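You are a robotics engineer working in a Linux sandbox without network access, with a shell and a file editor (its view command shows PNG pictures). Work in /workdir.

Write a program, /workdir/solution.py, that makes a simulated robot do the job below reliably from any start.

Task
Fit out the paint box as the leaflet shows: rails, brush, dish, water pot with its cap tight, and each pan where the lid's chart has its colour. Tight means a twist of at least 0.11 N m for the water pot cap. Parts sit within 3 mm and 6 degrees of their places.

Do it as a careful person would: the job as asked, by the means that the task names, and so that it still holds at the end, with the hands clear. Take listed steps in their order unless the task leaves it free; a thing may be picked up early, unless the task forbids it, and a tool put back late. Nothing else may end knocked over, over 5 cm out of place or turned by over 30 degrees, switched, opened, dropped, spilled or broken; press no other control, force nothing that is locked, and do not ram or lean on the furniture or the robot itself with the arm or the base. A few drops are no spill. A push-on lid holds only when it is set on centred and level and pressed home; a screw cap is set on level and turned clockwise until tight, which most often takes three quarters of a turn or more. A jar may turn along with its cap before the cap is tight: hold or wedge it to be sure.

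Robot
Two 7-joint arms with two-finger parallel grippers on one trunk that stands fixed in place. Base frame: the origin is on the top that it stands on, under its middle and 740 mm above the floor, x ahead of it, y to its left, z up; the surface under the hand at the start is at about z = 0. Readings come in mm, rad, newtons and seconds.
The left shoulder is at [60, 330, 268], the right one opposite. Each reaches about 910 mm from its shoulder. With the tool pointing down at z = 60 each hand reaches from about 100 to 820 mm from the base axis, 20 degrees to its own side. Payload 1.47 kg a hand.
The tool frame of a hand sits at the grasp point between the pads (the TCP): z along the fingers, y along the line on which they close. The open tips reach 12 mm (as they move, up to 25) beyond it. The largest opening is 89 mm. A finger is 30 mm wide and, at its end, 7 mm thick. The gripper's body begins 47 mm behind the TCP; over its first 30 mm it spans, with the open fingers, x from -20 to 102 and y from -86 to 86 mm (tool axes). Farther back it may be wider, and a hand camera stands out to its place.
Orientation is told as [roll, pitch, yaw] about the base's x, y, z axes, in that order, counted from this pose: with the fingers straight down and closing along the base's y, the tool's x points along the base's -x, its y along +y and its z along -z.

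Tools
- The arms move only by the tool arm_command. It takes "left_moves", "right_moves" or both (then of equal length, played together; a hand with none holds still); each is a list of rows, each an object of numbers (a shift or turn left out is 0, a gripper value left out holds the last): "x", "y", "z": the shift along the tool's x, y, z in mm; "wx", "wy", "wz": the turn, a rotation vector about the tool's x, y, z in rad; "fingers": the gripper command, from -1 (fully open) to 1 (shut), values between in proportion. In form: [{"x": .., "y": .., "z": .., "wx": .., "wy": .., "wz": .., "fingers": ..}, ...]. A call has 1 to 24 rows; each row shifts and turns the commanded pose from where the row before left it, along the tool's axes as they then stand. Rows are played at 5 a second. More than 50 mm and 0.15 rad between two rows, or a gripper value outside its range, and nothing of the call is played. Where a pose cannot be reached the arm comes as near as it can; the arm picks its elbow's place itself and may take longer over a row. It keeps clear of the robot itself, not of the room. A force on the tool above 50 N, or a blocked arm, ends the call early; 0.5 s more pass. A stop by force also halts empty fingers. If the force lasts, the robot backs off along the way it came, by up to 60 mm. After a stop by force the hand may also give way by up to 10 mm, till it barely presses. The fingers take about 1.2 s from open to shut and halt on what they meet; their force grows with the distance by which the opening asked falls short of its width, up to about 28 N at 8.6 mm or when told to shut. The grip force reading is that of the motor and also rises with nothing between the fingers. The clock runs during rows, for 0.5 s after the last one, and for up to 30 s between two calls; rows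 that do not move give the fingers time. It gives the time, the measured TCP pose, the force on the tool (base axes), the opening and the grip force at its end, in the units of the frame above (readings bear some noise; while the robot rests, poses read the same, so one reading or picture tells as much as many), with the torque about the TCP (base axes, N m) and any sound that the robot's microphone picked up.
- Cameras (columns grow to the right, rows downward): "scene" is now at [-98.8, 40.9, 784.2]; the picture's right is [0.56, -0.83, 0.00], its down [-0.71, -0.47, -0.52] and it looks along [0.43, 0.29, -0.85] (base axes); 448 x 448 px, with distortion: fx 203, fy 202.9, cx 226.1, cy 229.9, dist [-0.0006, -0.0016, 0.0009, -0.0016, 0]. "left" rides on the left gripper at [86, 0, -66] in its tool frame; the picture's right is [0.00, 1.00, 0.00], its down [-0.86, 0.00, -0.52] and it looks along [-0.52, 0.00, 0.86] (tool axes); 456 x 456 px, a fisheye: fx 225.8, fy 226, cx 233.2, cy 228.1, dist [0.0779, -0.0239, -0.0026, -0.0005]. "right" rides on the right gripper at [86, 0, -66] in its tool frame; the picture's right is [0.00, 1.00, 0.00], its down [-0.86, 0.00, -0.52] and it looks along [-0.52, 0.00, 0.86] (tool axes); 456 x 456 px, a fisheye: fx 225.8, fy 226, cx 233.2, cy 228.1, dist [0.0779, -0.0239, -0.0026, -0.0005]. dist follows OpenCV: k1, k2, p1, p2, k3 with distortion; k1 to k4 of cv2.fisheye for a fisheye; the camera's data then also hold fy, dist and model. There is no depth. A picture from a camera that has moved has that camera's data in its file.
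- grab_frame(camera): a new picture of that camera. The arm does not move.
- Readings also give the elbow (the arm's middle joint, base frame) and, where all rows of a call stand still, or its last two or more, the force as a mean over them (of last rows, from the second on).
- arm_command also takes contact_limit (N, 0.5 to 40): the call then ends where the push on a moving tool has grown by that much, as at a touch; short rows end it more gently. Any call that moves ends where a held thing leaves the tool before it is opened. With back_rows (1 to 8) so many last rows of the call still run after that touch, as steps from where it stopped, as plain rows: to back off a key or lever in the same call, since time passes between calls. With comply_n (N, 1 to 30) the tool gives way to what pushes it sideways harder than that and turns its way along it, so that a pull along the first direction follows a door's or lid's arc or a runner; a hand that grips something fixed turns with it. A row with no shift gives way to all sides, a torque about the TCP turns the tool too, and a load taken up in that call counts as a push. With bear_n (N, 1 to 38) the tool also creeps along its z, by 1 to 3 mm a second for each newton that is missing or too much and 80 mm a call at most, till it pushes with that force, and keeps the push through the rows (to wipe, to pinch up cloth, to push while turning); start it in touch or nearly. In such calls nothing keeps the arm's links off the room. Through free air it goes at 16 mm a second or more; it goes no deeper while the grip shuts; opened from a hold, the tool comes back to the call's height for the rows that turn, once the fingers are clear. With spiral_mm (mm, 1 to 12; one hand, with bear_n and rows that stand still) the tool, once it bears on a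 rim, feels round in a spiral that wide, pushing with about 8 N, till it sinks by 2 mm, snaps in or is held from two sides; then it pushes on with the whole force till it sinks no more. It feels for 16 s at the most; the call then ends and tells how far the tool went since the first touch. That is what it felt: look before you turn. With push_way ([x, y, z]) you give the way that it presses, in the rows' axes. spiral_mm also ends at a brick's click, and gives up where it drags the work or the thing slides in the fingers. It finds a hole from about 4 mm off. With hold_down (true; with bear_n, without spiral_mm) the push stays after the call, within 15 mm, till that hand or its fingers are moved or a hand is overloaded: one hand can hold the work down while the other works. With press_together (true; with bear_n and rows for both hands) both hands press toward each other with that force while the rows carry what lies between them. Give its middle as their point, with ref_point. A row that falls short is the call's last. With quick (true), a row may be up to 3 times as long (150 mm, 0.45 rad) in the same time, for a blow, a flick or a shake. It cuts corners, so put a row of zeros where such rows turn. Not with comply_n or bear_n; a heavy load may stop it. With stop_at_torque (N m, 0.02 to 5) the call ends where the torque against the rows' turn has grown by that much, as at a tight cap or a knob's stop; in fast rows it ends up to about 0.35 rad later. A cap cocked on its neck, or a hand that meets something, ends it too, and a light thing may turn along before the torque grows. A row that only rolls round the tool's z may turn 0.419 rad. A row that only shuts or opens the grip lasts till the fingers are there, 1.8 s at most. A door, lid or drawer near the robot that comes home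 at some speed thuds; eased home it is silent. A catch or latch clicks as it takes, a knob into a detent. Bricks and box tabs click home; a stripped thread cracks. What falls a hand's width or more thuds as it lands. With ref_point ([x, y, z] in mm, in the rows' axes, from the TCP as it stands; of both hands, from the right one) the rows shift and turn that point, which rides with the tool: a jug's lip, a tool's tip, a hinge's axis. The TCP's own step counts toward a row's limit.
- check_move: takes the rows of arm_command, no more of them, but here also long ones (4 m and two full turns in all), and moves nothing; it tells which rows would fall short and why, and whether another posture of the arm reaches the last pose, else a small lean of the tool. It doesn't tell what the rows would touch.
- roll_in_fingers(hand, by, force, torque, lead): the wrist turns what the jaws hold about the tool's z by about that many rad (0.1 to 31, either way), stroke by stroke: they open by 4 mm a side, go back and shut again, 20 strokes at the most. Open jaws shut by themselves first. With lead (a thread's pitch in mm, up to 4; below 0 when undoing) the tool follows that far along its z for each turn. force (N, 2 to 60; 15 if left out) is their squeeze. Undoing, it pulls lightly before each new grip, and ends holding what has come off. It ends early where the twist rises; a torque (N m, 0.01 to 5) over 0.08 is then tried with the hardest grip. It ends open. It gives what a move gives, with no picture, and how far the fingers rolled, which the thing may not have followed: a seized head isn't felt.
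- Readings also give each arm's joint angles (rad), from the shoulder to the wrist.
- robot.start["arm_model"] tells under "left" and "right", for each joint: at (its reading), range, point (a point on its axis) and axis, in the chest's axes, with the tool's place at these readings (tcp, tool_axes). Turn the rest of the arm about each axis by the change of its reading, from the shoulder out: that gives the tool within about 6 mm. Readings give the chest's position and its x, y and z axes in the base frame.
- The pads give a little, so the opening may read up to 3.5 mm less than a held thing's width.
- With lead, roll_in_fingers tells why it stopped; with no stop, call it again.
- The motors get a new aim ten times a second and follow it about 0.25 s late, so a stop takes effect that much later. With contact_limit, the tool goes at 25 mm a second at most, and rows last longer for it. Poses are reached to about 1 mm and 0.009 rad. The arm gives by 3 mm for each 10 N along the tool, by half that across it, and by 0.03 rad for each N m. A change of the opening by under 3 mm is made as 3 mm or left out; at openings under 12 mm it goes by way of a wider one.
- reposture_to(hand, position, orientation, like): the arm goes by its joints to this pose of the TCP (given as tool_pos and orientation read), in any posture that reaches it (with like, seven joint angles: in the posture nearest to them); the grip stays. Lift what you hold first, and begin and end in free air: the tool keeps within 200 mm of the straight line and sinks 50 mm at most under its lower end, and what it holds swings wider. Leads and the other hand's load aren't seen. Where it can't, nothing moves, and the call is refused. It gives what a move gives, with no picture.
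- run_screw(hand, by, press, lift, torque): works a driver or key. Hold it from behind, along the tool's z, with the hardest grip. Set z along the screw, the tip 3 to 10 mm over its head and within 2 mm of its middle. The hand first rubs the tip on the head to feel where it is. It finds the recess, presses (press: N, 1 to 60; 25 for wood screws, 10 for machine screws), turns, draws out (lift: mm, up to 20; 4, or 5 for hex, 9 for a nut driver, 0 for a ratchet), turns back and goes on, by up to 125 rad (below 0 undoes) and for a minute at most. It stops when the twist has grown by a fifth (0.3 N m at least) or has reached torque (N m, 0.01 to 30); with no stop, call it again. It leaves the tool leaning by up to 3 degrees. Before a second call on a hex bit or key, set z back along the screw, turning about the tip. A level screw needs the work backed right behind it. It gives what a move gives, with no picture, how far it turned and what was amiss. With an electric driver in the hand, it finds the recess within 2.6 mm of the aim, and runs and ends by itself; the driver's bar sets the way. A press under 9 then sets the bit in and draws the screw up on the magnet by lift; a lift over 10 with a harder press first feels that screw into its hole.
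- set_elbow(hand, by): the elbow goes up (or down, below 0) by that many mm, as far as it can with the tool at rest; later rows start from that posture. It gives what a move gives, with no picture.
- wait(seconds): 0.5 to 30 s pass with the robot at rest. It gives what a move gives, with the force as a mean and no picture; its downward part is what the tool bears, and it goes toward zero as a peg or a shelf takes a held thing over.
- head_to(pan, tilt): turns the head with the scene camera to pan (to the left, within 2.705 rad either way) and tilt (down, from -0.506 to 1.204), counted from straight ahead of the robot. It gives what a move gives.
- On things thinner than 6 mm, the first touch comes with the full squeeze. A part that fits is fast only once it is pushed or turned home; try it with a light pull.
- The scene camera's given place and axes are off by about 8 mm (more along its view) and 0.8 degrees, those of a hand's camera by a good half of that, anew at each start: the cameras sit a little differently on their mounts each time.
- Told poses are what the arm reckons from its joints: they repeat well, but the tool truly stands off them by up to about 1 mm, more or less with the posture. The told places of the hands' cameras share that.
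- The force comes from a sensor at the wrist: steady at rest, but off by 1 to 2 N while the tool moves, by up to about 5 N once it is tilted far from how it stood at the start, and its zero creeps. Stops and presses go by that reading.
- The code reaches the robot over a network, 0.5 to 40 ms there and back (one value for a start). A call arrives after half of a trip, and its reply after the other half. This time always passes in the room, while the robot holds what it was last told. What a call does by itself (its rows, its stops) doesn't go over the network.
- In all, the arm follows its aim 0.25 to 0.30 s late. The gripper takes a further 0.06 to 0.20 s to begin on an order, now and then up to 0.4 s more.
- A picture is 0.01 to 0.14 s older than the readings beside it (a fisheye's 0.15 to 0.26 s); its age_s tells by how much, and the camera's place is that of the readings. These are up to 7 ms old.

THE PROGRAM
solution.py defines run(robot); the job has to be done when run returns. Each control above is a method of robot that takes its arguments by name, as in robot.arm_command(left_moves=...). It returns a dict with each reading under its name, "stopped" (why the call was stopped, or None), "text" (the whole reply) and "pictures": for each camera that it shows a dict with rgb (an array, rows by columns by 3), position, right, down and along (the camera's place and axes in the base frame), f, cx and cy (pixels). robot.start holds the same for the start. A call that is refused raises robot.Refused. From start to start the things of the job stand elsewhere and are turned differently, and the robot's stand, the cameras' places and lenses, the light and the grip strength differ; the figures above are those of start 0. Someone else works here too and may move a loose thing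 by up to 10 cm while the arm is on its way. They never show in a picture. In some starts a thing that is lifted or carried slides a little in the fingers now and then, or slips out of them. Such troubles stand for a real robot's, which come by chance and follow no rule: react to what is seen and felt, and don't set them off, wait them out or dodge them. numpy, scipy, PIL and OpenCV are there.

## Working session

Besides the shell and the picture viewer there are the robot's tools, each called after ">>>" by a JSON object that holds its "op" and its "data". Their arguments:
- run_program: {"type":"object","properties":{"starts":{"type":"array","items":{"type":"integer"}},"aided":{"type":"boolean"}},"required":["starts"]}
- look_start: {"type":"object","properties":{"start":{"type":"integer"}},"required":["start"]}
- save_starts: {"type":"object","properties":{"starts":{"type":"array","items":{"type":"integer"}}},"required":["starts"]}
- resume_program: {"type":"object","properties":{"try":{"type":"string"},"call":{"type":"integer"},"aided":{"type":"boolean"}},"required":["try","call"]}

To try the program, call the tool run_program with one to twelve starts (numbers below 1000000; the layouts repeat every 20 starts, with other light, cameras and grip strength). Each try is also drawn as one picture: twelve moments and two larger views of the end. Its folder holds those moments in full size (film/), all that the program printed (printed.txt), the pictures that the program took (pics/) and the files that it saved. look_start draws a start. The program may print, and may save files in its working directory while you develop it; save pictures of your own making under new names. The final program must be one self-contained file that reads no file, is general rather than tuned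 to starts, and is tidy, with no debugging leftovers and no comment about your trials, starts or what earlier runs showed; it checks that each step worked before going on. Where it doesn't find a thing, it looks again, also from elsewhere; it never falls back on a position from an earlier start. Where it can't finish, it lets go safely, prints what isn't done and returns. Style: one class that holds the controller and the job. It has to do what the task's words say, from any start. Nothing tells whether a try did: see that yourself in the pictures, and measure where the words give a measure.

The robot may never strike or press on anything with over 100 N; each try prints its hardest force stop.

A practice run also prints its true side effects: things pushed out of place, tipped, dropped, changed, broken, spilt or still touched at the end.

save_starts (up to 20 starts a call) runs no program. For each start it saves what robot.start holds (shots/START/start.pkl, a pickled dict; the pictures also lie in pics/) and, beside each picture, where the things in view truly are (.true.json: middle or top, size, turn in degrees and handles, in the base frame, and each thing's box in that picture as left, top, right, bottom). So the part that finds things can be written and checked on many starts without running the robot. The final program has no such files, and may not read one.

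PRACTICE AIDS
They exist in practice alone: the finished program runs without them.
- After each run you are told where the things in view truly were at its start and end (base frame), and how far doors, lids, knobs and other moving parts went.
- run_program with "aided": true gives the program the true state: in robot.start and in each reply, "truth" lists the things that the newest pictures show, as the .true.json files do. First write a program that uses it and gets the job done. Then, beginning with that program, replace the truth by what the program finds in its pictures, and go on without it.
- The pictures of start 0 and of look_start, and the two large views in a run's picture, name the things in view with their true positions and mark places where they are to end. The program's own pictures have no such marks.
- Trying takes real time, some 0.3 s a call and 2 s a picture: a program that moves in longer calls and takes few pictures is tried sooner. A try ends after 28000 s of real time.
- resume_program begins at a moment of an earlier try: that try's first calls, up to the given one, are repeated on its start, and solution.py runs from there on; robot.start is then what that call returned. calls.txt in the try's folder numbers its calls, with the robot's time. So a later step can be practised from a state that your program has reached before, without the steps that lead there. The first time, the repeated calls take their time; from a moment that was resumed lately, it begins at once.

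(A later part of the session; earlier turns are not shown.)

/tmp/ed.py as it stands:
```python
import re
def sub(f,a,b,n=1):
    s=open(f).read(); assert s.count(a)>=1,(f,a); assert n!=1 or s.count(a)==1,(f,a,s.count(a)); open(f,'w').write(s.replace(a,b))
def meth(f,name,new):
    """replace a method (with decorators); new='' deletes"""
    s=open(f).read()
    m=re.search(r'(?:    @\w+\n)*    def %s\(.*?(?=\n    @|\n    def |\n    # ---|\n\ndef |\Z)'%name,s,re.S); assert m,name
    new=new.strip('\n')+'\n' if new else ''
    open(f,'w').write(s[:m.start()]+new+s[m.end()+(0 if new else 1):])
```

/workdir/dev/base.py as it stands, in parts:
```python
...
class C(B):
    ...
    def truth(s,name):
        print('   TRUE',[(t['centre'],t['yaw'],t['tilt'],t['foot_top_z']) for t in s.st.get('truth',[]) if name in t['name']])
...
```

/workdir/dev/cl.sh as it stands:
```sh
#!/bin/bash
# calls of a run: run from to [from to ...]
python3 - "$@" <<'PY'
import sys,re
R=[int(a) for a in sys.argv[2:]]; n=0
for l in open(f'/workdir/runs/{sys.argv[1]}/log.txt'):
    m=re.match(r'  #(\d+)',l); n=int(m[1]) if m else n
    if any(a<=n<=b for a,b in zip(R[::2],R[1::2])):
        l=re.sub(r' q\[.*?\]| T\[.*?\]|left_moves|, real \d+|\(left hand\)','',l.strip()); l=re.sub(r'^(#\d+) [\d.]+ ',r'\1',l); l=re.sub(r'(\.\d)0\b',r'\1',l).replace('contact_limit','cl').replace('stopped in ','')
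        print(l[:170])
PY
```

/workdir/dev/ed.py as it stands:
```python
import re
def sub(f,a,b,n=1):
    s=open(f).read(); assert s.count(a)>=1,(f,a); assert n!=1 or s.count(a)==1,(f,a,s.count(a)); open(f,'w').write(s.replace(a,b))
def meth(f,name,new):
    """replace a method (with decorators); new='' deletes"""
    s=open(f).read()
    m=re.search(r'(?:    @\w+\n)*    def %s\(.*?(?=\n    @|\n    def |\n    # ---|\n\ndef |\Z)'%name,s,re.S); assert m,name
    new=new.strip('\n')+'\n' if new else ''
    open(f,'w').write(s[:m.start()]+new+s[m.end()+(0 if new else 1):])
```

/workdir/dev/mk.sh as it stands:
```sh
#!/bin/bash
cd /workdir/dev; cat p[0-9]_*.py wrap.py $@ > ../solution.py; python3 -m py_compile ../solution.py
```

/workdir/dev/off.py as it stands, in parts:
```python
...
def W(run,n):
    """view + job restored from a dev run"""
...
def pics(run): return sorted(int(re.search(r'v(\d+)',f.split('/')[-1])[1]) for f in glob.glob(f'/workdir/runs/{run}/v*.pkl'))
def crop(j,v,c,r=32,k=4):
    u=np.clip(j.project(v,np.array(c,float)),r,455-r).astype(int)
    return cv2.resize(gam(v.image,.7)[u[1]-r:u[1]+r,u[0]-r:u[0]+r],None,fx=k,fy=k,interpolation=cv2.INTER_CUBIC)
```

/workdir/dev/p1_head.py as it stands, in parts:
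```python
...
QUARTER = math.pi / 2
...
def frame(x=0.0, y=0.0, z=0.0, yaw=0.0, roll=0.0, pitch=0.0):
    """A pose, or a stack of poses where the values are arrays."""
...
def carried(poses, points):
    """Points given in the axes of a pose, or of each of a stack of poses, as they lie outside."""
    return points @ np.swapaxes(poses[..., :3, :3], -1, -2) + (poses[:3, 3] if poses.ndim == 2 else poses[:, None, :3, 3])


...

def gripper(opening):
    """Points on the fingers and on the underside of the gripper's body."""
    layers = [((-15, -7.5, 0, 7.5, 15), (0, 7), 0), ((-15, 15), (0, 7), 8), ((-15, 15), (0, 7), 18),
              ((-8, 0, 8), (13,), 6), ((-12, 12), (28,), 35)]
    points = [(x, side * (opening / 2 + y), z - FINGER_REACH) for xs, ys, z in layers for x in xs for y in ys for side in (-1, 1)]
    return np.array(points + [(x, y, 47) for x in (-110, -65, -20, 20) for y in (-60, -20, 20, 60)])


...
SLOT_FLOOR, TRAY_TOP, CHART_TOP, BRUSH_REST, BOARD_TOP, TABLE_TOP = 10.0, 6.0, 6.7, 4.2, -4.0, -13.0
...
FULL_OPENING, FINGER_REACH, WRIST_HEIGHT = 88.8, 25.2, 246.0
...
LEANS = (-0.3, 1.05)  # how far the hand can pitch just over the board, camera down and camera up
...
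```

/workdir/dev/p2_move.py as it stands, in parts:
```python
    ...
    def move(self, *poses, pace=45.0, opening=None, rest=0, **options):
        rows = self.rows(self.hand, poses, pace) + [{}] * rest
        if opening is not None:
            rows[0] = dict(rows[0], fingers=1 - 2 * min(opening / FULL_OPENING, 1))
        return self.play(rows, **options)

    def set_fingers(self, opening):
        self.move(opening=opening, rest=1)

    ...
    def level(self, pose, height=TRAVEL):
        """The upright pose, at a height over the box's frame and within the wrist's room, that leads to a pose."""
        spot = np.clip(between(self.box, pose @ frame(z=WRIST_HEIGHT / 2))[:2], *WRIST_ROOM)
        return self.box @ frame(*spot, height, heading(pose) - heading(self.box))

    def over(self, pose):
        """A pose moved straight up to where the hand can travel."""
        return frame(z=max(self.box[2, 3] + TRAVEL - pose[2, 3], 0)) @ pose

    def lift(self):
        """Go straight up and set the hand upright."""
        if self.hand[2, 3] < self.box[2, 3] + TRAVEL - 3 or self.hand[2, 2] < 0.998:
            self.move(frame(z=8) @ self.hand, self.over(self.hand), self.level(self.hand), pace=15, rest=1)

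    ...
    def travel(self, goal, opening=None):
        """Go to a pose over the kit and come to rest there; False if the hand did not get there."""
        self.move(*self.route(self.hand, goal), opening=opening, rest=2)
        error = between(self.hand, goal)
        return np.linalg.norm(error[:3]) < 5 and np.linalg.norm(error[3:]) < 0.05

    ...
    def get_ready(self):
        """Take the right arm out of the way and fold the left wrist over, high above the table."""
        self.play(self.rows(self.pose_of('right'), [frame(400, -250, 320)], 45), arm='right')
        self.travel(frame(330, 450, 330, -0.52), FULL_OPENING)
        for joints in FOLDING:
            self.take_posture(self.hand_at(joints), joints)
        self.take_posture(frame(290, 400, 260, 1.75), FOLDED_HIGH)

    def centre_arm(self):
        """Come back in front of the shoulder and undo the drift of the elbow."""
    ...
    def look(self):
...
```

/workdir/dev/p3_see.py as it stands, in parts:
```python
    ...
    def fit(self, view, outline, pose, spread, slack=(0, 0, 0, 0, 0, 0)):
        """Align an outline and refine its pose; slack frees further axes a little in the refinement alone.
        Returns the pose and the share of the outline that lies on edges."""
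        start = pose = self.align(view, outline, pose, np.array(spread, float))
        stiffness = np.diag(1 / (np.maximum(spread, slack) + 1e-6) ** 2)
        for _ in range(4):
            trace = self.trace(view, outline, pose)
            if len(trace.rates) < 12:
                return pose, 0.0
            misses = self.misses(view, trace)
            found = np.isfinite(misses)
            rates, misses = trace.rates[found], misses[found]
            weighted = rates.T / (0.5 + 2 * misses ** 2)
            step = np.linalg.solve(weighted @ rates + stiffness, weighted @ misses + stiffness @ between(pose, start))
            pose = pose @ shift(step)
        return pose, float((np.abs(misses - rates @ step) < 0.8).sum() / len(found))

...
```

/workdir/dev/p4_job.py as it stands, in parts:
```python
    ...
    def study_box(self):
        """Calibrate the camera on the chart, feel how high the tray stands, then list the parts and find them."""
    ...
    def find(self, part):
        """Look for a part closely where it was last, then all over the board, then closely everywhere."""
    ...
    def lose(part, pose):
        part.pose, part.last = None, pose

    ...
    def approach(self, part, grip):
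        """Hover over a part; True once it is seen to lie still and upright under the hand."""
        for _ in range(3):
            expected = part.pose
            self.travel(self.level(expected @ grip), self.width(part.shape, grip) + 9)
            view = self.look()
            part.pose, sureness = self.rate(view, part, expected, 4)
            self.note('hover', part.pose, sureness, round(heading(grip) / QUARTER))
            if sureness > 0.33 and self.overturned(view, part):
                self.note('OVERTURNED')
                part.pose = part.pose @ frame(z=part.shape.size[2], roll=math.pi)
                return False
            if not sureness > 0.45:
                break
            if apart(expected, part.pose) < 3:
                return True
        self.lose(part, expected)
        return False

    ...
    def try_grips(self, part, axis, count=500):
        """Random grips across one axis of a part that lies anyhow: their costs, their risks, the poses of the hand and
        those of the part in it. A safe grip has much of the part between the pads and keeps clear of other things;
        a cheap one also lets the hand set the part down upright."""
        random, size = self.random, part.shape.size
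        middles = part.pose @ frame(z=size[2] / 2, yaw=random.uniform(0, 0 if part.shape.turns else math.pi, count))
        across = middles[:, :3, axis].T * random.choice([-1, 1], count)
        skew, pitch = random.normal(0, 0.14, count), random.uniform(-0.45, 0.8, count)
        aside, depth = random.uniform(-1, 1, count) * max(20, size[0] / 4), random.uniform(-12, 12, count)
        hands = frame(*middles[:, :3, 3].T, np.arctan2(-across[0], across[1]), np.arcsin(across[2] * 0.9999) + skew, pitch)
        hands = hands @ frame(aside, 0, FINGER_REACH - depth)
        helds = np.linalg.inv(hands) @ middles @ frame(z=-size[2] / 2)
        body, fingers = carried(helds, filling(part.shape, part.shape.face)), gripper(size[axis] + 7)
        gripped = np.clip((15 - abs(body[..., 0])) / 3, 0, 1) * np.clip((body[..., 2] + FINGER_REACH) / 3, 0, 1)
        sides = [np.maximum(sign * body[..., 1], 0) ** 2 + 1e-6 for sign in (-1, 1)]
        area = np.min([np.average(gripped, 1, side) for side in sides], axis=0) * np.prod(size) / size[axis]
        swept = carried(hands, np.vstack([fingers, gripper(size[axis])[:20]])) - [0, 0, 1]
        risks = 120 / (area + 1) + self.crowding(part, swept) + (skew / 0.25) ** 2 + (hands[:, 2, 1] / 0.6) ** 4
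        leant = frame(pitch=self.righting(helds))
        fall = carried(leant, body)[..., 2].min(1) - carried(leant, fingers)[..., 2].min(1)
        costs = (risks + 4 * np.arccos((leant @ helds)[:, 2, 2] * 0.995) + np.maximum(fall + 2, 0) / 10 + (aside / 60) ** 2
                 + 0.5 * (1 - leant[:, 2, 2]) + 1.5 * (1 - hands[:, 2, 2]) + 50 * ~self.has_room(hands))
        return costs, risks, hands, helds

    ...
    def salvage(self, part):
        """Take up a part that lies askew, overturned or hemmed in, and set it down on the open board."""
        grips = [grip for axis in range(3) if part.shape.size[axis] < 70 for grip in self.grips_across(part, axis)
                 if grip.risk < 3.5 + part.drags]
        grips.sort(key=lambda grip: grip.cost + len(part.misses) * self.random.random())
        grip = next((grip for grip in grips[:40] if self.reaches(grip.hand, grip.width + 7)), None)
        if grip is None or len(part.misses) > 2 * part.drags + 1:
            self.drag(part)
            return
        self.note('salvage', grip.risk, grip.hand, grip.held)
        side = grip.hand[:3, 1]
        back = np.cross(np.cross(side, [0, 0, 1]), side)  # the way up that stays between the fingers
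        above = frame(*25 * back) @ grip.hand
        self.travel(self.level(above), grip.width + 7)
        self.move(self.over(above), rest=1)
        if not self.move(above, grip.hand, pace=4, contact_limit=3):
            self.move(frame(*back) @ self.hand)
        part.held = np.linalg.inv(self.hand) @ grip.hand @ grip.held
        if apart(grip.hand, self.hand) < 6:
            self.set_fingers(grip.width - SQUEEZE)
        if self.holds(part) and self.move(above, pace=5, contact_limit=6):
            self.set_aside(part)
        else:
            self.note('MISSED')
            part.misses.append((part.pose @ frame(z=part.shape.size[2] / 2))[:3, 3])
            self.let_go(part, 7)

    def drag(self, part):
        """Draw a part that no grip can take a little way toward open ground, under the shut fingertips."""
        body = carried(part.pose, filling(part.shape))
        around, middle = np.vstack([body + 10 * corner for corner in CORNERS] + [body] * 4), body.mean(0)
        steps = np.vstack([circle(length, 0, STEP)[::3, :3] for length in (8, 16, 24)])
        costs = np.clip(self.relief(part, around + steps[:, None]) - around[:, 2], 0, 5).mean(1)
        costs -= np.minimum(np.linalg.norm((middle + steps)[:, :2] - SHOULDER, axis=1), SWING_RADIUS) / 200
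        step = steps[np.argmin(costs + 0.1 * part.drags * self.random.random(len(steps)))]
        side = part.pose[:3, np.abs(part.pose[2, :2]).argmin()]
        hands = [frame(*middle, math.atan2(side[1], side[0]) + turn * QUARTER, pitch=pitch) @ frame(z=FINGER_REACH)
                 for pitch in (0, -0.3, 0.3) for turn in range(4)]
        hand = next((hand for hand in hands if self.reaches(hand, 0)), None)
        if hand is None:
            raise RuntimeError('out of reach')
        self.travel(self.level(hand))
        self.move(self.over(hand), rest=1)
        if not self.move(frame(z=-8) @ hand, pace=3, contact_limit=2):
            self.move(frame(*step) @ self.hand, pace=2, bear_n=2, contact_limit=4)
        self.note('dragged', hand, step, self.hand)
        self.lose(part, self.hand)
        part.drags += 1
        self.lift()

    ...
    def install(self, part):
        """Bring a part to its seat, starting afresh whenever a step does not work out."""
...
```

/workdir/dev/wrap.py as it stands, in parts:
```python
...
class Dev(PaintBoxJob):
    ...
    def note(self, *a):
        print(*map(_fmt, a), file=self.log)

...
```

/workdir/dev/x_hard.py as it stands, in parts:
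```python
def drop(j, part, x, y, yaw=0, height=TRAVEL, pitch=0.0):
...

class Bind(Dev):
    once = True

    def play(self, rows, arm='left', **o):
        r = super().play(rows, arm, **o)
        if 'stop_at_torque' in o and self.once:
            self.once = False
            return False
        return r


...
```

>>> {"op": "run_program", "data": {"starts": [5,6], "aided": true}}

```text
start 5: the program ran to its end; ended at 841 s after 409 calls; force stops 0; side effects: none; picture: runs/027_start5/film.png
truly, at the start (base frame, mm): pan rail middle [328.0, 630.0, 16.0], turned -90.0 degrees; pan rail middle [328.0, 150.0, 16.0], turned -90.0 degrees; yellow paint pan middle [255.0, 590.0, 15.0], turned -90.0 degrees; orange paint pan middle [190.0, 100.0, 15.0], turned -90.0 degrees; red paint pan middle [190.0, 620.0, 15.0], turned -90.0 degrees; pink paint pan middle [255.0, 130.0, 15.0], turned -90.0 degrees; purple paint pan middle [190.0, 220.0, 15.0], turned -90.0 degrees; blue paint pan middle [255.0, 650.0, 15.0], turned -90.0 degrees; teal paint pan middle [190.0, 160.0, 15.0], turned -90.0 degrees; green paint pan middle [190.0, 560.0, 15.0], turned -90.0 degrees; brown paint pan middle [255.0, 190.0, 15.0], turned -90.0 degrees; black paint pan middle [190.0, 680.0, 15.0], turned -90.0 degrees; red travel brush middle [400.0, 630.0, 23.0], turned -90.0 degrees; square mixing dish middle [405.0, 75.0, 17.0], turned -90.0 degrees; square water pot middle [405.0, 200.0, 24.0], turned -90.0 degrees; water pot cap middle [405.0, 140.0, 14.0], turned -90.0 degrees
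truly, at the end (base frame, mm): pan rail middle [328.0, 630.0, 16.0], turned -90.0 degrees; pan rail middle [198.0, 425.0, 20.0], turned -90.0 degrees; yellow paint pan middle [255.0, 590.0, 15.0], turned -90.0 degrees; orange paint pan middle [190.0, 100.0, 15.0], turned -90.0 degrees; red paint pan middle [190.0, 620.0, 15.0], turned -90.0 degrees; pink paint pan middle [255.0, 130.0, 15.0], turned -90.0 degrees; purple paint pan middle [190.0, 220.0, 15.0], turned -90.0 degrees; blue paint pan middle [255.0, 650.0, 15.0], turned -90.0 degrees; teal paint pan middle [190.0, 160.0, 15.0], turned -90.0 degrees; green paint pan middle [190.0, 560.0, 15.0], turned -90.0 degrees; brown paint pan middle [255.0, 190.0, 15.0], turned -90.0 degrees; black paint pan middle [197.0, 371.0, 29.0], turned -90.0 degrees; red travel brush middle [400.0, 630.0, 23.0], turned -90.0 degrees; square mixing dish middle [183.0, 308.0, 27.0], turned -91.0 degrees; square water pot middle [257.0, 317.0, 28.0], turned -90.0 degrees; water pot cap middle [257.0, 317.0, 39.0], turned 77.0 degrees

start 6: the program ran to its end; ended at 849 s after 430 calls; force stops 0; side effects: none; picture: runs/027_start6/film.png
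truly, at the start (base frame, mm): pan rail middle [328.0, 630.0, 16.0], turned -90.0 degrees; pan rail middle [328.0, 150.0, 16.0], turned -90.0 degrees; yellow paint pan middle [255.0, 590.0, 15.0], turned -90.0 degrees; orange paint pan middle [190.0, 100.0, 15.0], turned -90.0 degrees; red paint pan middle [190.0, 620.0, 15.0], turned -90.0 degrees; pink paint pan middle [255.0, 130.0, 15.0], turned -90.0 degrees; purple paint pan middle [190.0, 220.0, 15.0], turned -90.0 degrees; blue paint pan middle [255.0, 650.0, 15.0], turned -90.0 degrees; teal paint pan middle [190.0, 160.0, 15.0], turned -90.0 degrees; green paint pan middle [190.0, 560.0, 15.0], turned -90.0 degrees; brown paint pan middle [255.0, 190.0, 15.0], turned -90.0 degrees; black paint pan middle [190.0, 680.0, 15.0], turned -90.0 degrees; red travel brush middle [400.0, 630.0, 23.0], turned -90.0 degrees; square mixing dish middle [405.0, 75.0, 17.0], turned -90.0 degrees; square water pot middle [405.0, 200.0, 24.0], turned -90.0 degrees; water pot cap middle [405.0, 140.0, 14.0], turned -90.0 degrees
truly, at the end (base frame, mm): pan rail middle [328.0, 630.0, 16.0], turned -90.0 degrees; pan rail middle [199.0, 424.0, 20.0], turned -90.0 degrees; yellow paint pan middle [255.0, 590.0, 15.0], turned -90.0 degrees; orange paint pan middle [190.0, 100.0, 15.0], turned -90.0 degrees; red paint pan middle [190.0, 620.0, 15.0], turned -90.0 degrees; pink paint pan middle [255.0, 130.0, 15.0], turned -90.0 degrees; purple paint pan middle [190.0, 220.0, 15.0], turned -90.0 degrees; blue paint pan middle [255.0, 650.0, 15.0], turned -90.0 degrees; teal paint pan middle [190.0, 160.0, 15.0], turned -90.0 degrees; green paint pan middle [190.0, 560.0, 15.0], turned -90.0 degrees; brown paint pan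 middle [255.0, 190.0, 15.0], turned -90.0 degrees; black paint pan middle [190.0, 680.0, 15.0], turned -90.0 degrees; red travel brush middle [400.0, 630.0, 23.0], turned -90.0 degrees; square mixing dish middle [199.0, 316.0, 21.0], turned -90.0 degrees; square water pot middle [258.0, 316.0, 28.0], turned -90.0 degrees; water pot cap middle [328.0, 134.0, 14.0], turned 165.0 degrees
```

```bash
cd /workdir/dev; ./ev.sh 027_
```

```text
## 027_start5 409 calls; F (12, 48) hover>0.77 held>0.46 felt<-0.1 sits>0.76,<0.7 final(1)>0.00,<0.0
   #52 drop dish: h0.84 g-0.7/0.69 {#63  left hand out of reach, approached as far as the arm can: row 10 (row 10: } {#64  left hand out of reach, approached as far as the arm can: row 1 (row 1: th} {#65  left hand out of reach, approached as far as the arm can: row 1 (row 1: th} #78 located 0.55 <186 308 19 90 t6> #89 dragged <187 301 51 90 t17> [20.78 12.00 0.00] <191 303 50 90 t17>
   #90 dish None: #102 located 0.56 <189 310 19 89 t6> #105 salvage 2.25 <195 306 54 -90 t10> <-3 0 -36 -180 t5> #110 MISSED #125 located 0.50 <185 310 20 90 t4> #128 salvage 2.94 <192 312 54 -90 t13> <3 1 -34 -179 t9> #133 MISSED #148 located 0.46 <182 310 20 -89 t5> #152 salvage 3.86 <191 316 53 -89 t18> <3 1 -34 -0 t13> #157 MISSED #172 located 0.42 <182 310 19 90 t4> #187 dragged <190 310 51 -179 t17> [20.78 12.00 0.00] <191 311 49 -179 t17> #200 located 0.43 <184 310 20 -88 t5> #204 salvage 2.56 <190 305 55 -88 t12> <-3 0 -35 0 t8> #209 MISSED #224 located 0.38 <181 311 19 -88 t5> #227 salvage 4.41 <190 309 52 -88 t18> <-4 1 -33 -0 t13> #232 MISSED #234 TROUBLE it would not go in
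   #234 drop pan 1 frontR: h0.95 g0.2/0.97 {#246  left hand out of reach, approached as far as the arm can: row 11 (row 11: } {#247  left hand out of reach, approached as far as the arm can: row 1 (row 1: th} {#248  left hand out of reach, approached as far as the arm can: row 1 (row 1: th} #262 located 0.49 <195 350 24 92 t30> #269 dragged <196 347 54 -178> [20.78 -12.00 0.00] <216 335 57 -177>
   #270 pan 1 frontR None: #282 located 0.50 <198 350 25 -89 t35> #285 salvage 0.99 <201 338 51 -89 t28> <1 0 -28 0 t7> #296 aside <327 156 39 -89 t8> <326 150 11 -89> h0.88 g-0.9/0.92 g0.5/0.92 f(0.8,-0.4,-0.5) s(0.7,0.1)0.90
   #339 cap: h0.84 g-0.1/0.73 g-0.0/0.46 f(-0.5,0.5,-0.5) screwed 2.86 True #372 located 0.48 <255 316 40 120> #375 salvage 0.77 <257 313 68 -47 t1> <-2 -0 -28 -90> #384 aside <326 148 38 -90> <326 150 10 -179> h0.87 g0.3/0.60 g-0.1/0.49 f(-0.2,0.4,-0.4) screwed 9.48 True s(-0.3,0.2)0.76
## 027_start6 430 calls; F (9, 47) hover>0.47 held>0.48 felt<0.7 sits>0.83,<0.6 final(1)>0.00,<0.0
   #72 drop dish: #74 salvage 0.67 <405 93 39 -93 t23> <12 -0 -21 -0 t157> #86 aside <328 168 57 89 t60> <327 155 36 89 t97> #101 located 0.31 <327 144 34 88 t90> #104 salvage 0.49 <326 138 57 88 t22> <10 0 -29 179 t67> #114 aside <327 168 36 89 t60> <327 149 11 -90 t7>
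   #116 dish None: #129 located 0.49 <327 147 8 -91> h0.30 #146 located 0.50 <327 147 8 -91> h0.47 #151 OVERTURNED #154 salvage 0.81 <328 157 40 -91 t25> <2 0 -19 0 t155> #166 aside <326 172 45 89 t60> <327 156 34 89 t95> #181 located 0.47 <326 182 9 -91> h0.77 g-0.7/0.56 g0.5/0.48 f(0.5,-0.7,0.7) s(0.0,0.3)0.84
   #201 drop cap: #204 salvage 0.85 <401 139 37 -13 t8> <0 0 -19 -179 t172> #214 aside <327 169 37 89 t60> <328 153 26 -89 t112> #229 located 0.29 <325 149 15 97 t96> #232 salvage 1.06 <327 145 39 96 t5> <11 0 -26 -99 t80> #242 aside <327 167 35 89 t60> <327 150 12 -2 t19>
   #244 cap None: #257 located 0.50 <327 160 8 160 t2> h0.54 #262 OVERTURNED #264 salvage 1.37 <326 166 39 -83 t22> <-2 -0 -20 -90 t158> #276 aside <327 173 39 90 t60> <327 153 31 0 t98> #291 located 0.49 <327 131 9 -57 t2> h0.53 #296 OVERTURNED #298 salvage 1.53 <330 126 39 127 t24> <-2 -0 -21 90 t156> #308 aside <327 173 38 89 t60> <328 154 29 -178 t96> #323 located 0.49 <327 130 9 -32 t4> h0.51 #328 OVERTURNED #330 salvage 0.85 <330 131 37 -169 t8> <1 -0 -19 -0 t172> #340 aside <327 169 36 89 t60> <327 154 26 89 t112> #355 located 0.52 <326 134 19 -169 t171> #358 salvage 0.72 <326 133 37 109 t4> <-0 0 -18 -90 t168> #368 aside <328 169 37 90 t60> <328 153 28 -0 t108> #383 located 0.49 <327 137 19 90 t167> #386 salvage 0.98 <326 133 38 91 t7> <1 0 -19 -179 t162> #396 aside <327 171 38 89 t60> <328 154 27 -89 t101> #411 located 0.49 <326 134 9 -33 t3> h0.56 #416 OVERTURNED #418 salvage 1.01 <322 138 38 -47 t15> <-0 0 -20 -180 t165> #428 aside <327 171 37 89 t60> <327 153 28 -89 t105> #430 TROUBLE it would not go in
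```

```bash
cd /workdir/dev; ./cl.sh 027_start5 79 111 126 133 184 188 | grep -v "check" | cut -c1-190; grep -E "#(7[9]|8[0-5]|10[34]) check" ../runs/027_start5/log.txt | cut -c1-230
cat > /tmp/a.py <<'E'
from off import *
rows=[]
for run,nm,ns in (('027_start5','dish',(78,125,224)),):
    P=pics(run)
    for n in ns:
        ms=[m for m in P if m<=n][-4:]
        T=[t for m in ms for t in W(run,m)[1].truth if t['name'].endswith(nm)]
        t=T[-1]; print(run,n,nm,t['centre'],t.get('yaw'),t.get('tilt'),T[0]['centre'])
        rows.append(np.hstack([crop(*W(run,m),t['centre'],r=60,k=2) for m in ms]))
cv2.imwrite('/tmp/o.png',np.vstack(rows)[...,::-1])
E
python3 - < /tmp/a.py
```

```text
#79 =3 [300.1 330.1 109.7] [0.0 -0.0 1.57] F[0.7 0.2 0.5] op88.8
#80 =1 [299.7 330.5 109.8] [0.0 0.0 1.57] F[0.5 0.5 0.3] op0.0
#86 =6 [188.4 265.3 84.4] [0.0 -0.0 1.58] F[0.4 0.3 0.4] op0.0
#87 =4 [187.5 301.4 84.8] [-0.0 -0.3 1.58] F[0.1 0.2 0.1] op0.0
#88 =14 cl=2 [187.1 301.0 50.6] [-0.0 -0.29 1.58] F[0.2 0.3 0.8] op0.0 row 14 : touch
#89 =12 bear_n=2 cl=4 [191.0 303.2 50.6] [-0.0 -0.29 1.58] F[0.0 0.5 0.3] op0.0 row 4 : touch
dragged <187.6 301.6 51.2 90.3 tilt 17> [20.78 12.0 0.0] <191.0 303.2 50.6 90.4 tilt 17>
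#90 =7 [190.9 267.6 85.3] [0.0 0.0 1.58] F[0.1 0.3 0.2] op0.0
===== dish None [0.95 0.95 0.95]
#91 =4 [299.9 329.1 109.0] [-0.0 0.0 1.56] F[0.0 0.4 0.2] op0.0
#92 =6 [257.2 424.4 85.5] [0.01 -0.0 1.57] F[0.3 0.3 0.5] op0.0
#93 look [pan rail [-0.35 57.87 -65.79] [199.0 424.0 20.0] -90.0 0]
box <227.7 390.9 12.6 90.1> 0.02 1.0
#94 =4 [300.3 329.4 110.2] [0.0 0.0 1.57] F[0.2 0.5 0.3] op0.0
#95 =4 [327.6 303.3 112.3] [-0.0 -0.0 1.57] F[0.3 0.5 0.4] op88.0
#96 look [square water pot [-103.19 -77.54 -88.3] [405.0 200.0 24.0] -90.0 0]
#97 =5 [227.7 303.2 113.2] [0.0 0.0 1.57] F[0.0 0.3 0.4] op88.3
#98 look [square mixing dish [7.91 35.33 -86.34] [192.0 311.0 27.0] -92.0 0]
#99 =6 [227.5 423.6 112.2] [-0.0 0.0 1.57] F[0.3 0.4 0.4] op88.3
#100 look [pan rail [0.52 28.87 -92.09] [199.0 424.0 20.0] -90.0 0]
#101 =5 [328.4 423.1 113.4] [0.01 0.0 1.57] F[0.1 0.2 0.4] op88.3
#102 look [pan rail [0.78 128.93 -94.04] [199.0 424.0 20.0] -90.0 0]
located 0.56 <189.9 310.9 19.3 89.5 tilt 6>
#103 =3 [299.8 330.2 109.4] [-0.0 -0.0 1.57] F[0.2 0.6 0.2] op88.3
#104 =1 [299.7 330.3 109.2] [-0.0 0.0 1.56] F[0.3 0.5 0.1] op46.4
salvage 2.25 <195.8 306.9 54.9 -90.5 tilt 10> <-3.9 0.6 -36.1 -180.0 tilt 5>
#106 =24 [221.9 305.5 85.0] [0.01 0.0 -1.58] F[0.4 0.4 0.1] op46.4
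#107 =2 [222.1 305.6 85.0] [0.0 -0.0 -1.58] F[0.1 0.4 0.3] op46.4
#108 =3 [200.9 306.9 84.8] [-0.18 0.0 -1.57] F[0.0 0.4 0.2] op46.4
#109 =9 cl=3 [195.6 307.3 54.6] [-0.18 0.0 -1.58] F[0.1 0.4 0.1] op46.4
#110 =1 [195.5 307.2 54.6] [-0.18 0.0 -1.58] F[0.3 0.4 0.1] op30.4
MISSED
#111 =1 [195.6 307.2 54.6] [-0.18 0.0 -1.58] F[0.3 0.4 0.2] op37.6
#126 =4 [299.8 330.1 110.5] [0.0 -0.0 1.57] F[0.5 0.3 0.5] op88.3
#127 =1 [299.9 330.1 110.3] [0.0 -0.0 1.57] F[0.5 0.5 0.2] op47.7
salvage 2.94 <192.6 312.4 54.5 -90.0 tilt 13> <3.4 1.1 -34.9 -179.6 tilt 9>
#129 =24 [225.7 305.9 83.2] [0.01 0.0 -1.57] F[0.5 0.2 0.6] op47.7
#130 =2 [226.0 305.9 83.3] [0.0 0.0 -1.57] F[0.5 0.2 0.6] op47.7
#131 =3 [197.4 312.5 85.0] [-0.22 0.04 -1.58] F[0.5 0.3 0.6] op47.7
#132 =9 cl=3 [192.9 312.4 54.2] [-0.23 0.05 -1.58] F[-0.2 0.0 0.4] op47.7
#133 =1 [193.1 312.5 54.1] [-0.23 0.05 -1.58] F[1.0 0.2 0.3] op31.7
MISSED
#184 =14 [226.0 310.8 84.0] [0.0 0.0 3.14] F[1.0 0.6 0.0] op0.0
#185 =4 [190.2 311.4 85.9] [0.0 -0.3 -3.14] F[0.7 0.3 -0.1] op0.0
#186 =15 cl=2 [190.1 310.9 49.5] [0.0 -0.3 -3.14] F[0.8 0.3 0.9] op0.0 row 15 : touch
#187 =12 bear_n=2 cl=4 [191.4 311.9 49.2] [0.0 -0.3 -3.14] F[1.0 0.5 0.5] op0.0 row 3 : touch
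dragged <190.0 310.9 51.1 -179.9 tilt 17> [20.78 12.0 0.0] <191.4 311.9 49.2 -179.9 tilt 17>
#188 =7 [228.4 311.9 84.6] [-0.01 -0.0 -3.14] F[0.7 0.4 0.2] op0.0
  #81 check "left hand would fall short: row 3, 4 (row 3: the arm would meet the robot's body; short by 5.0 mm and 0.0 rad; no clear posture reaches the last pose from here; it does with the tool turned by [-0.192"
  #82 check "left hand would fall short: row 5, 6 (row 5: the arm would meet the robot's body; short by 30.0 mm and 0.0 rad; no clear posture reaches the last pose from here; it does with the tool turned by [0.262"
  #83 check "left hand would fall short: row 8, 9 (row 8: the arm would meet the robot's body; short by 5.0 mm and 0.0 rad; no clear posture reaches the last pose from here; it does with the tool turned by [0.0, 0"
  #84 check "left hand would fall short: row 4, 5, 6 (row 4: the arm would meet the robot's body; short by 36.0 mm and 0.227 rad; no clear posture reaches the last pose from here; it does with the tool turned by ["
  #85 check 'every row is in reach'
027_start5 78 dish [188.0, 308.0, 27.0] -92.0 0 [188.0, 308.0, 27.0]
027_start5 125 dish [187.0, 310.0, 27.0] -91.0 0 [187.0, 310.0, 27.0]
027_start5 224 dish [183.0, 311.0, 27.0] -89.0 0 [183.0, 311.0, 27.0]
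```

View /tmp/o.png

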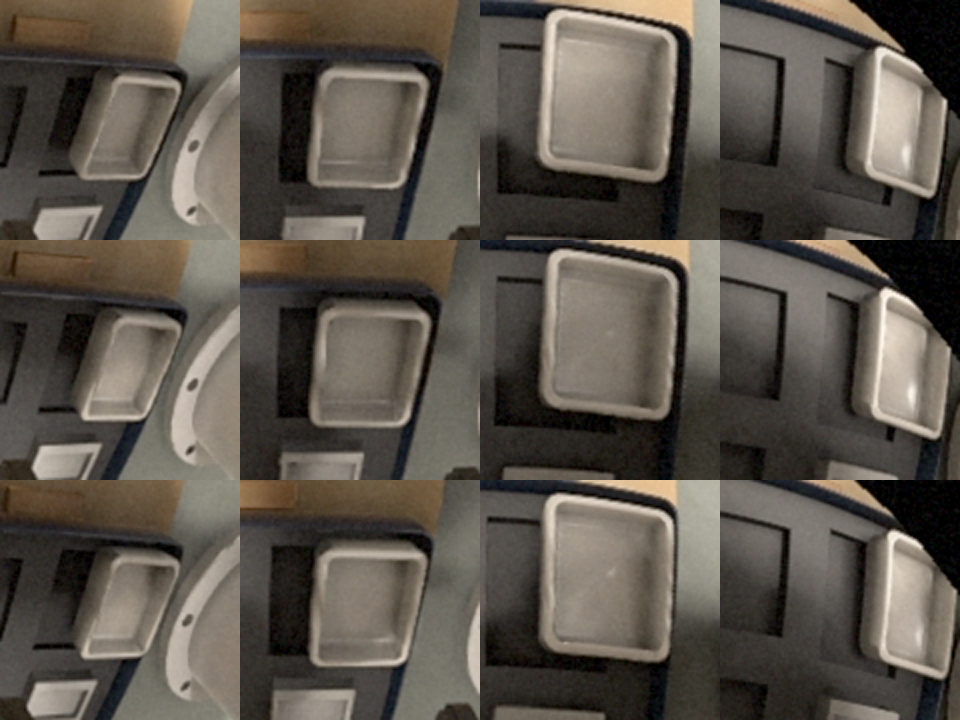

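```bash
cd /workdir/dev; grep -c LOST ../runs/0{15,16,22}_*/log.txt | tr '\n' ' '; cat > /tmp/a.py <<'E'
from ed import *
f='p1_head.py'
sub(f,'''def gripper(opening):
''','''def tip_reach(opening):
    """How far the fingertips stand beyond the TCP; they draw back as they open."""
    return FINGER_REACH - (opening - 17) ** 2 / 390


def gripper(opening):
''')
sub(f,'''    points = [(x, side * (opening / 2 + y), z - FINGER_REACH) for xs, ys, z in layers for x in xs for y in ys for side in (-1, 1)]
''','''    points = [(x, side * (opening / 2 + y), z - tip_reach(opening))
              for xs, ys, z in layers for x in xs for y in ys for side in (-1, 1)]
''')
f='p4_job.py'
sub(f,"np.clip((body[..., 2] + FINGER_REACH) / 3, 0, 1)","np.clip((body[..., 2] + tip_reach(size[axis])) / 3, 0, 1)")
sub(f,"if grip.risk < 3.5 + part.drags]","if grip.risk < 3 + part.drags / 2]")
sub(f,"len(part.misses) > 2 * part.drags + 1:","len(part.misses) > part.drags:")
sub(f,"""            self.move(frame(*step) @ self.hand, pace=2, bear_n=2, contact_limit=4)
""","""            for _ in range(4):
                if self.move(frame(*(hand - self.hand)[:2, 3] + step[:2]) @ self.hand, pace=2, bear_n=2, contact_limit=6):
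                    break
""")
sub(f,"if sureness > 0.33 and self.overturned","if sureness > 0.22 and self.overturned")
f='x_hard.py'
s=open(f).read(); s=s[:s.index('class Bind')]+'''def truth(j, at):
    j.travel(j.level(frame(at[0], at[1], 50, QUARTER), 100), 60); j.look()
    return [t for t in j.robot.truth if t['name'].endswith('cap')][0]


def trial(j, t, aside, lean, slack, stroke):
    cap = j.parts[15]
    mid = frame(*t['centre'][:2], j.box[2, 3] + 1, QUARTER)
    hand = mid @ frame(pitch=lean) @ frame(-aside, 0, 25)
    board = j.box[2, 3] + BOARD_TOP
    hand = hand @ frame(z=(board + 1.2 - carried(hand, gripper(30))[:, 2].min()) / math.cos(lean))
    j.travel(j.level(hand), 39); j.move(j.over(hand)); j.move(frame(z=15) @ hand, pace=15); j.move(hand, pace=4, contact_limit=3)
    j.set_fingers(21); held = np.linalg.inv(j.hand) @ mid
    j.move(frame(z=20) @ j.hand, pace=8)
    goal = frame(yaw=QUARTER, pitch=LEANS[1])
    goal = frame(*np.array([328, 150, board + 15.5]) - (goal @ held)[:3, 3]) @ goal
    j.move(j.over(goal), rest=1)
    j.move(frame(z=-20) @ goal, pace=4, contact_limit=2.5)
    gap = carried(j.hand, gripper(30))[:, 2].min() - board
    j.set_fingers(30 - slack)
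    j.move(frame(0, stroke, 0.5 - gap) @ j.hand, pace=2, contact_limit=12)
    j.set_fingers(j.opening + 6); j.lift()
    after = truth(j, (328, 160))
    j.note('TRIAL', aside, lean, slack, stroke, 'gap', gap, t['tilt'], '->', after['tilt'], after['centre'])
    return after


def run(robot):
    global PATIENCE
    five = abs(sum(robot.start['left_tool_pos']) - 1066.5) < 1
    j = Dev(robot)
    j.get_ready(); j.study_box()
    P = j.parts
    j.install(P[1])
    if not five:
        t = truth(j, (405, 140))
        todo = [(9, 0, 2, 30), (6, -0.2, 2, 30), (9, 0, 4, 30), (9, 0, 1, 30), (9, 0, 9, 30), (9, -0.1, 2, 20)]
        for _ in range(14):
            if not todo: break
            if 30 < t['tilt'] < 150:
                j.lose(P[15], frame(*t['centre'])); j.find(P[15]); j.centre_arm(); j.salvage(P[15]); t = truth(j, P[15].last[:3, 3])
            else:
                t = trial(j, t, *(todo.pop(0) if t['tilt'] > 90 else (9, 0, 2, 30)))
        return
    for k, *how in [(13, -79.5, 44, 0, 62), (8, -92, 50, math.pi, 55)]:
        j.note('=====', 'drop', P[k].name)
        try:
            PATIENCE = j.reading['clock'] + 200
            drop(j, P[k], *how)
            PATIENCE = j.reading['clock'] + 300
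            j.install(P[k])
        except RuntimeError as e:
            j.note('TROUBLE', e)
    j.lift()
'''
open(f,'w').write(s)
E
python3 - < /tmp/a.py; ./mk.sh x_hard.py
```

```text
../runs/015_start21/log.txt:1 ../runs/015_start22/log.txt:0 ../runs/016_start23/log.txt:1 ../runs/016_start24/log.txt:1 ../runs/022_start25/log.txt:0 ../runs/022_start26/log.txt:0 ../runs/022_start27/log.txt:0 ../runs/022_start28/log.txt:0 ../runs/022_start29/log.txt:7 ../runs/022_start30/log.txt:0 
```

>>> {"op": "run_program", "data": {"starts": [5,6], "aided": true}}

```text
start 5: the program ran to its end; ended at 683 s after 351 calls; force stops 0; side effects: none; picture: runs/028_start5/film.png
truly, at the start (base frame, mm): pan rail middle [328.0, 630.0, 16.0], turned -90.0 degrees; pan rail middle [328.0, 150.0, 16.0], turned -90.0 degrees; yellow paint pan middle [255.0, 590.0, 15.0], turned -90.0 degrees; orange paint pan middle [190.0, 100.0, 15.0], turned -90.0 degrees; red paint pan middle [190.0, 620.0, 15.0], turned -90.0 degrees; pink paint pan middle [255.0, 130.0, 15.0], turned -90.0 degrees; purple paint pan middle [190.0, 220.0, 15.0], turned -90.0 degrees; blue paint pan middle [255.0, 650.0, 15.0], turned -90.0 degrees; teal paint pan middle [190.0, 160.0, 15.0], turned -90.0 degrees; green paint pan middle [190.0, 560.0, 15.0], turned -90.0 degrees; brown paint pan middle [255.0, 190.0, 15.0], turned -90.0 degrees; black paint pan middle [190.0, 680.0, 15.0], turned -90.0 degrees; red travel brush middle [400.0, 630.0, 23.0], turned -90.0 degrees; square mixing dish middle [405.0, 75.0, 17.0], turned -90.0 degrees; square water pot middle [405.0, 200.0, 24.0], turned -90.0 degrees; water pot cap middle [405.0, 140.0, 14.0], turned -90.0 degrees
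truly, at the end (base frame, mm): pan rail middle [328.0, 630.0, 16.0], turned -90.0 degrees; pan rail middle [199.0, 423.0, 20.0], turned -90.0 degrees; yellow paint pan middle [255.0, 590.0, 15.0], turned -90.0 degrees; orange paint pan middle [190.0, 100.0, 15.0], turned -90.0 degrees; red paint pan middle [190.0, 620.0, 15.0], turned -90.0 degrees; pink paint pan middle [255.0, 130.0, 15.0], turned -90.0 degrees; purple paint pan middle [190.0, 220.0, 15.0], turned -90.0 degrees; blue paint pan middle [255.0, 650.0, 15.0], turned -90.0 degrees; teal paint pan middle [190.0, 160.0, 15.0], turned -90.0 degrees; brown paint pan middle [255.0, 190.0, 15.0], turned -90.0 degrees; black paint pan middle [199.0, 311.0, 27.0], turned 132.0 degrees; red travel brush middle [400.0, 630.0, 23.0], turned -90.0 degrees; square mixing dish middle [200.0, 316.0, 21.0], turned -90.0 degrees; square water pot middle [405.0, 200.0, 24.0], turned -90.0 degrees; water pot cap middle [405.0, 140.0, 14.0], turned -90.0 degrees; paint box middle [229.0, 390.0, 22.0], turned -90.0 degrees

start 6: the program ran to its end; ended at 533 s after 282 calls; force stops 0; side effects: none; picture: runs/028_start6/film.png
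truly, at the start (base frame, mm): pan rail middle [328.0, 630.0, 16.0], turned -90.0 degrees; pan rail middle [328.0, 150.0, 16.0], turned -90.0 degrees; yellow paint pan middle [255.0, 590.0, 15.0], turned -90.0 degrees; orange paint pan middle [190.0, 100.0, 15.0], turned -90.0 degrees; red paint pan middle [190.0, 620.0, 15.0], turned -90.0 degrees; pink paint pan middle [255.0, 130.0, 15.0], turned -90.0 degrees; purple paint pan middle [190.0, 220.0, 15.0], turned -90.0 degrees; blue paint pan middle [255.0, 650.0, 15.0], turned -90.0 degrees; teal paint pan middle [190.0, 160.0, 15.0], turned -90.0 degrees; green paint pan middle [190.0, 560.0, 15.0], turned -90.0 degrees; brown paint pan middle [255.0, 190.0, 15.0], turned -90.0 degrees; black paint pan middle [190.0, 680.0, 15.0], turned -90.0 degrees; red travel brush middle [400.0, 630.0, 23.0], turned -90.0 degrees; square mixing dish middle [405.0, 75.0, 17.0], turned -90.0 degrees; square water pot middle [405.0, 200.0, 24.0], turned -90.0 degrees; water pot cap middle [405.0, 140.0, 14.0], turned -90.0 degrees
truly, at the end (base frame, mm): pan rail middle [328.0, 630.0, 16.0], turned -90.0 degrees; pan rail middle [198.0, 424.0, 20.0], turned -90.0 degrees; yellow paint pan middle [255.0, 590.0, 15.0], turned -90.0 degrees; orange paint pan middle [190.0, 100.0, 15.0], turned -90.0 degrees; red paint pan middle [190.0, 620.0, 15.0], turned -90.0 degrees; pink paint pan middle [255.0, 130.0, 15.0], turned -90.0 degrees; purple paint pan middle [190.0, 220.0, 15.0], turned -90.0 degrees; blue paint pan middle [255.0, 650.0, 15.0], turned -90.0 degrees; teal paint pan middle [190.0, 160.0, 15.0], turned -90.0 degrees; green paint pan middle [190.0, 560.0, 15.0], turned -90.0 degrees; brown paint pan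 middle [255.0, 190.0, 15.0], turned -90.0 degrees; black paint pan middle [190.0, 680.0, 15.0], turned -90.0 degrees; red travel brush middle [400.0, 630.0, 23.0], turned -90.0 degrees; square mixing dish middle [405.0, 75.0, 17.0], turned -90.0 degrees; square water pot middle [405.0, 200.0, 24.0], turned -90.0 degrees; water pot cap middle [328.0, 137.0, 14.0], turned 88.0 degrees
```

```bash
cd /workdir/dev; ./ev.sh 028_start5; grep TRIAL ../runs/028_start6/log.txt; grep "contact_limit=12" ../runs/028_start6/log.txt | sed 's/q\[.*\]//' | cut -c1-170
```

```text
## 028_start5 351 calls; F (9, 50) hover>0.70 held>0.56 felt<0.8 sits>0.67,<0.3 final(1)>0.00,<0.0
   #54 drop dish: h0.73 g-0.1/0.68 {#65  left hand out of reach, approached as far as the arm can: row 10 (row 10: } {#66  left hand out of reach, approached as far as the arm can: row 1 (row 1: th} {#67  left hand out of reach, approached as far as the arm can: row 1 (row 1: th}
   #68 dish None: #80 located 0.56 <187 309 20 90 t6> #85 salvage 2.66 <193 318 53 90 t14> <-4 -1 -34 -0 t9> {#89  stopped in row 1 (left hand): the held thing left the tool; the commanded } #89 MISSED #103 located 0.50 <184 309 19 -89 t4> #122 dragged <192 309 51 -179 t17> [24.00 0.00 0.00] <210 310 49 -179 t18> #135 located 0.50 <199 310 17 91 t8> #138 salvage 0.78 <202 303 49 -89 t7> <-4 0 -32 -180 t11> #149 aside <327 140 43 -90 t11> <327 150 11 89> h0.70 g-0.5/0.63 g0.4/0.56 f(-0.3,-0.1,0.8) s(0.2,-0.2)0.67
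   #174 drop pan 1 frontR: h0.99 g0.4/0.98 {#187  left hand out of reach, approached as far as the arm can: row 24 (row 24: } {#189  left hand out of reach, approached as far as the arm can: row 1 (row 1: th} {#190  left hand out of reach, approached as far as the arm can: row 1 (row 1: th}
   #191 pan 1 frontR None: #204 located 0.28 <204 340 27 -88 t46> #207 salvage 1.11 <204 348 54 -88> <8 0 -27 -0 t46> #212 MISSED #227 located 0.28 <166 447 24 3 t45> #245 located 0.29 <205 310 35 -40 t56> #255 dragged <201 314 64 49> [24.00 0.00 0.00] <226 314 56 49> #268 located 0.28 <204 277 29 89 t58> #286 located 0.28 <207 310 35 -39 t54> #298 salvage 1.56 <200 321 59 -39 t10> <12 0 -24 -0 t54> #302 MISSED #317 located 0.26 <204 277 31 85 t54> #329 dragged <204 282 59 175> [-0.00 -24.00 0.00] <204 259 50 175> #342 located 0.24 <204 339 26 -89 t36> #345 salvage 1.70 <203 347 54 90 t26> <5 0 -29 -179 t10> #349 MISSED #351 TROUBLE it would not go in
TRIAL 9 0 2 30 gap 8.20 0 -> 90 [327.00 164.00 24.00]
TRIAL 9 0 2 30 gap 7.45 180 -> 90 [329.00 164.00 24.00]
TRIAL 6 -0.20 2 30 gap 7.86 180 -> 180 [329.00 134.00 14.00]
TRIAL 9 0 4 30 gap 7.92 180 -> 90 [326.00 165.00 24.00]
TRIAL 9 0 1 30 gap 8.82 180 -> 180 [330.00 139.00 14.00]
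TRIAL 9 0 9 30 gap 8.38 180 -> 180 [328.00 147.00 14.00]
TRIAL 9 -0.10 2 20 gap 9.37 180 -> 180 [328.00 137.00 14.00]
  #64 122.8  left_moves=16 contact_limit=12 [328.90 179.10 40.00] [-0.01 1.04 1.57] F[0.60 -0.70 2.40] T[0.21 0.03 -0.05] op29.40  stopped in row 11 (left hand): touch
  #108 203.9  left_moves=16 contact_limit=12 [328.00 179.10 40.00] [-0.01 1.04 1.57] F[0.70 -1.00 2.60] T[0.26 0.06 -0.07] op29.40  stopped in row 12 (left hand): touch
  #172 330.8  left_moves=16 contact_limit=12 [328.60 180.00 40.80] [-0.01 1.04 1.57] F[1.00 -1.10 2.70] T[0.28 0.04 -0.11] op27.90  stopped in row 11 (left hand): touch
  #186 354.0  left_moves=16 contact_limit=12 [328.90 179.50 40.80] [0.01 1.05 1.57] F[-0.90 0.60 5.10] T[0.22 0.05 0.01] op28.80  stopped in row 12 (left hand): touch
  #250 482.6  left_moves=16 contact_limit=12 [328.80 179.30 39.70] [-0.01 1.04 1.56] F[1.20 -0.90 3.00] T[0.26 0.04 -0.10] op28.80  stopped in row 12 (left hand): touch
  #264 504.4  left_moves=16 contact_limit=12 [329.00 178.70 41.60] [-0.01 1.05 1.56] F[0.70 1.10 3.60] T[0.07 0.00 -0.04] op29.40  stopped in row 11 (left hand): touch
  #278 526.9  left_moves=11 contact_limit=12 [327.60 176.90 39.10] [0.00 1.04 1.56] F[0.20 -0.40 2.00] T[0.14 0.00 -0.01] op28.50  stopped in row 10 (left hand): touch
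```

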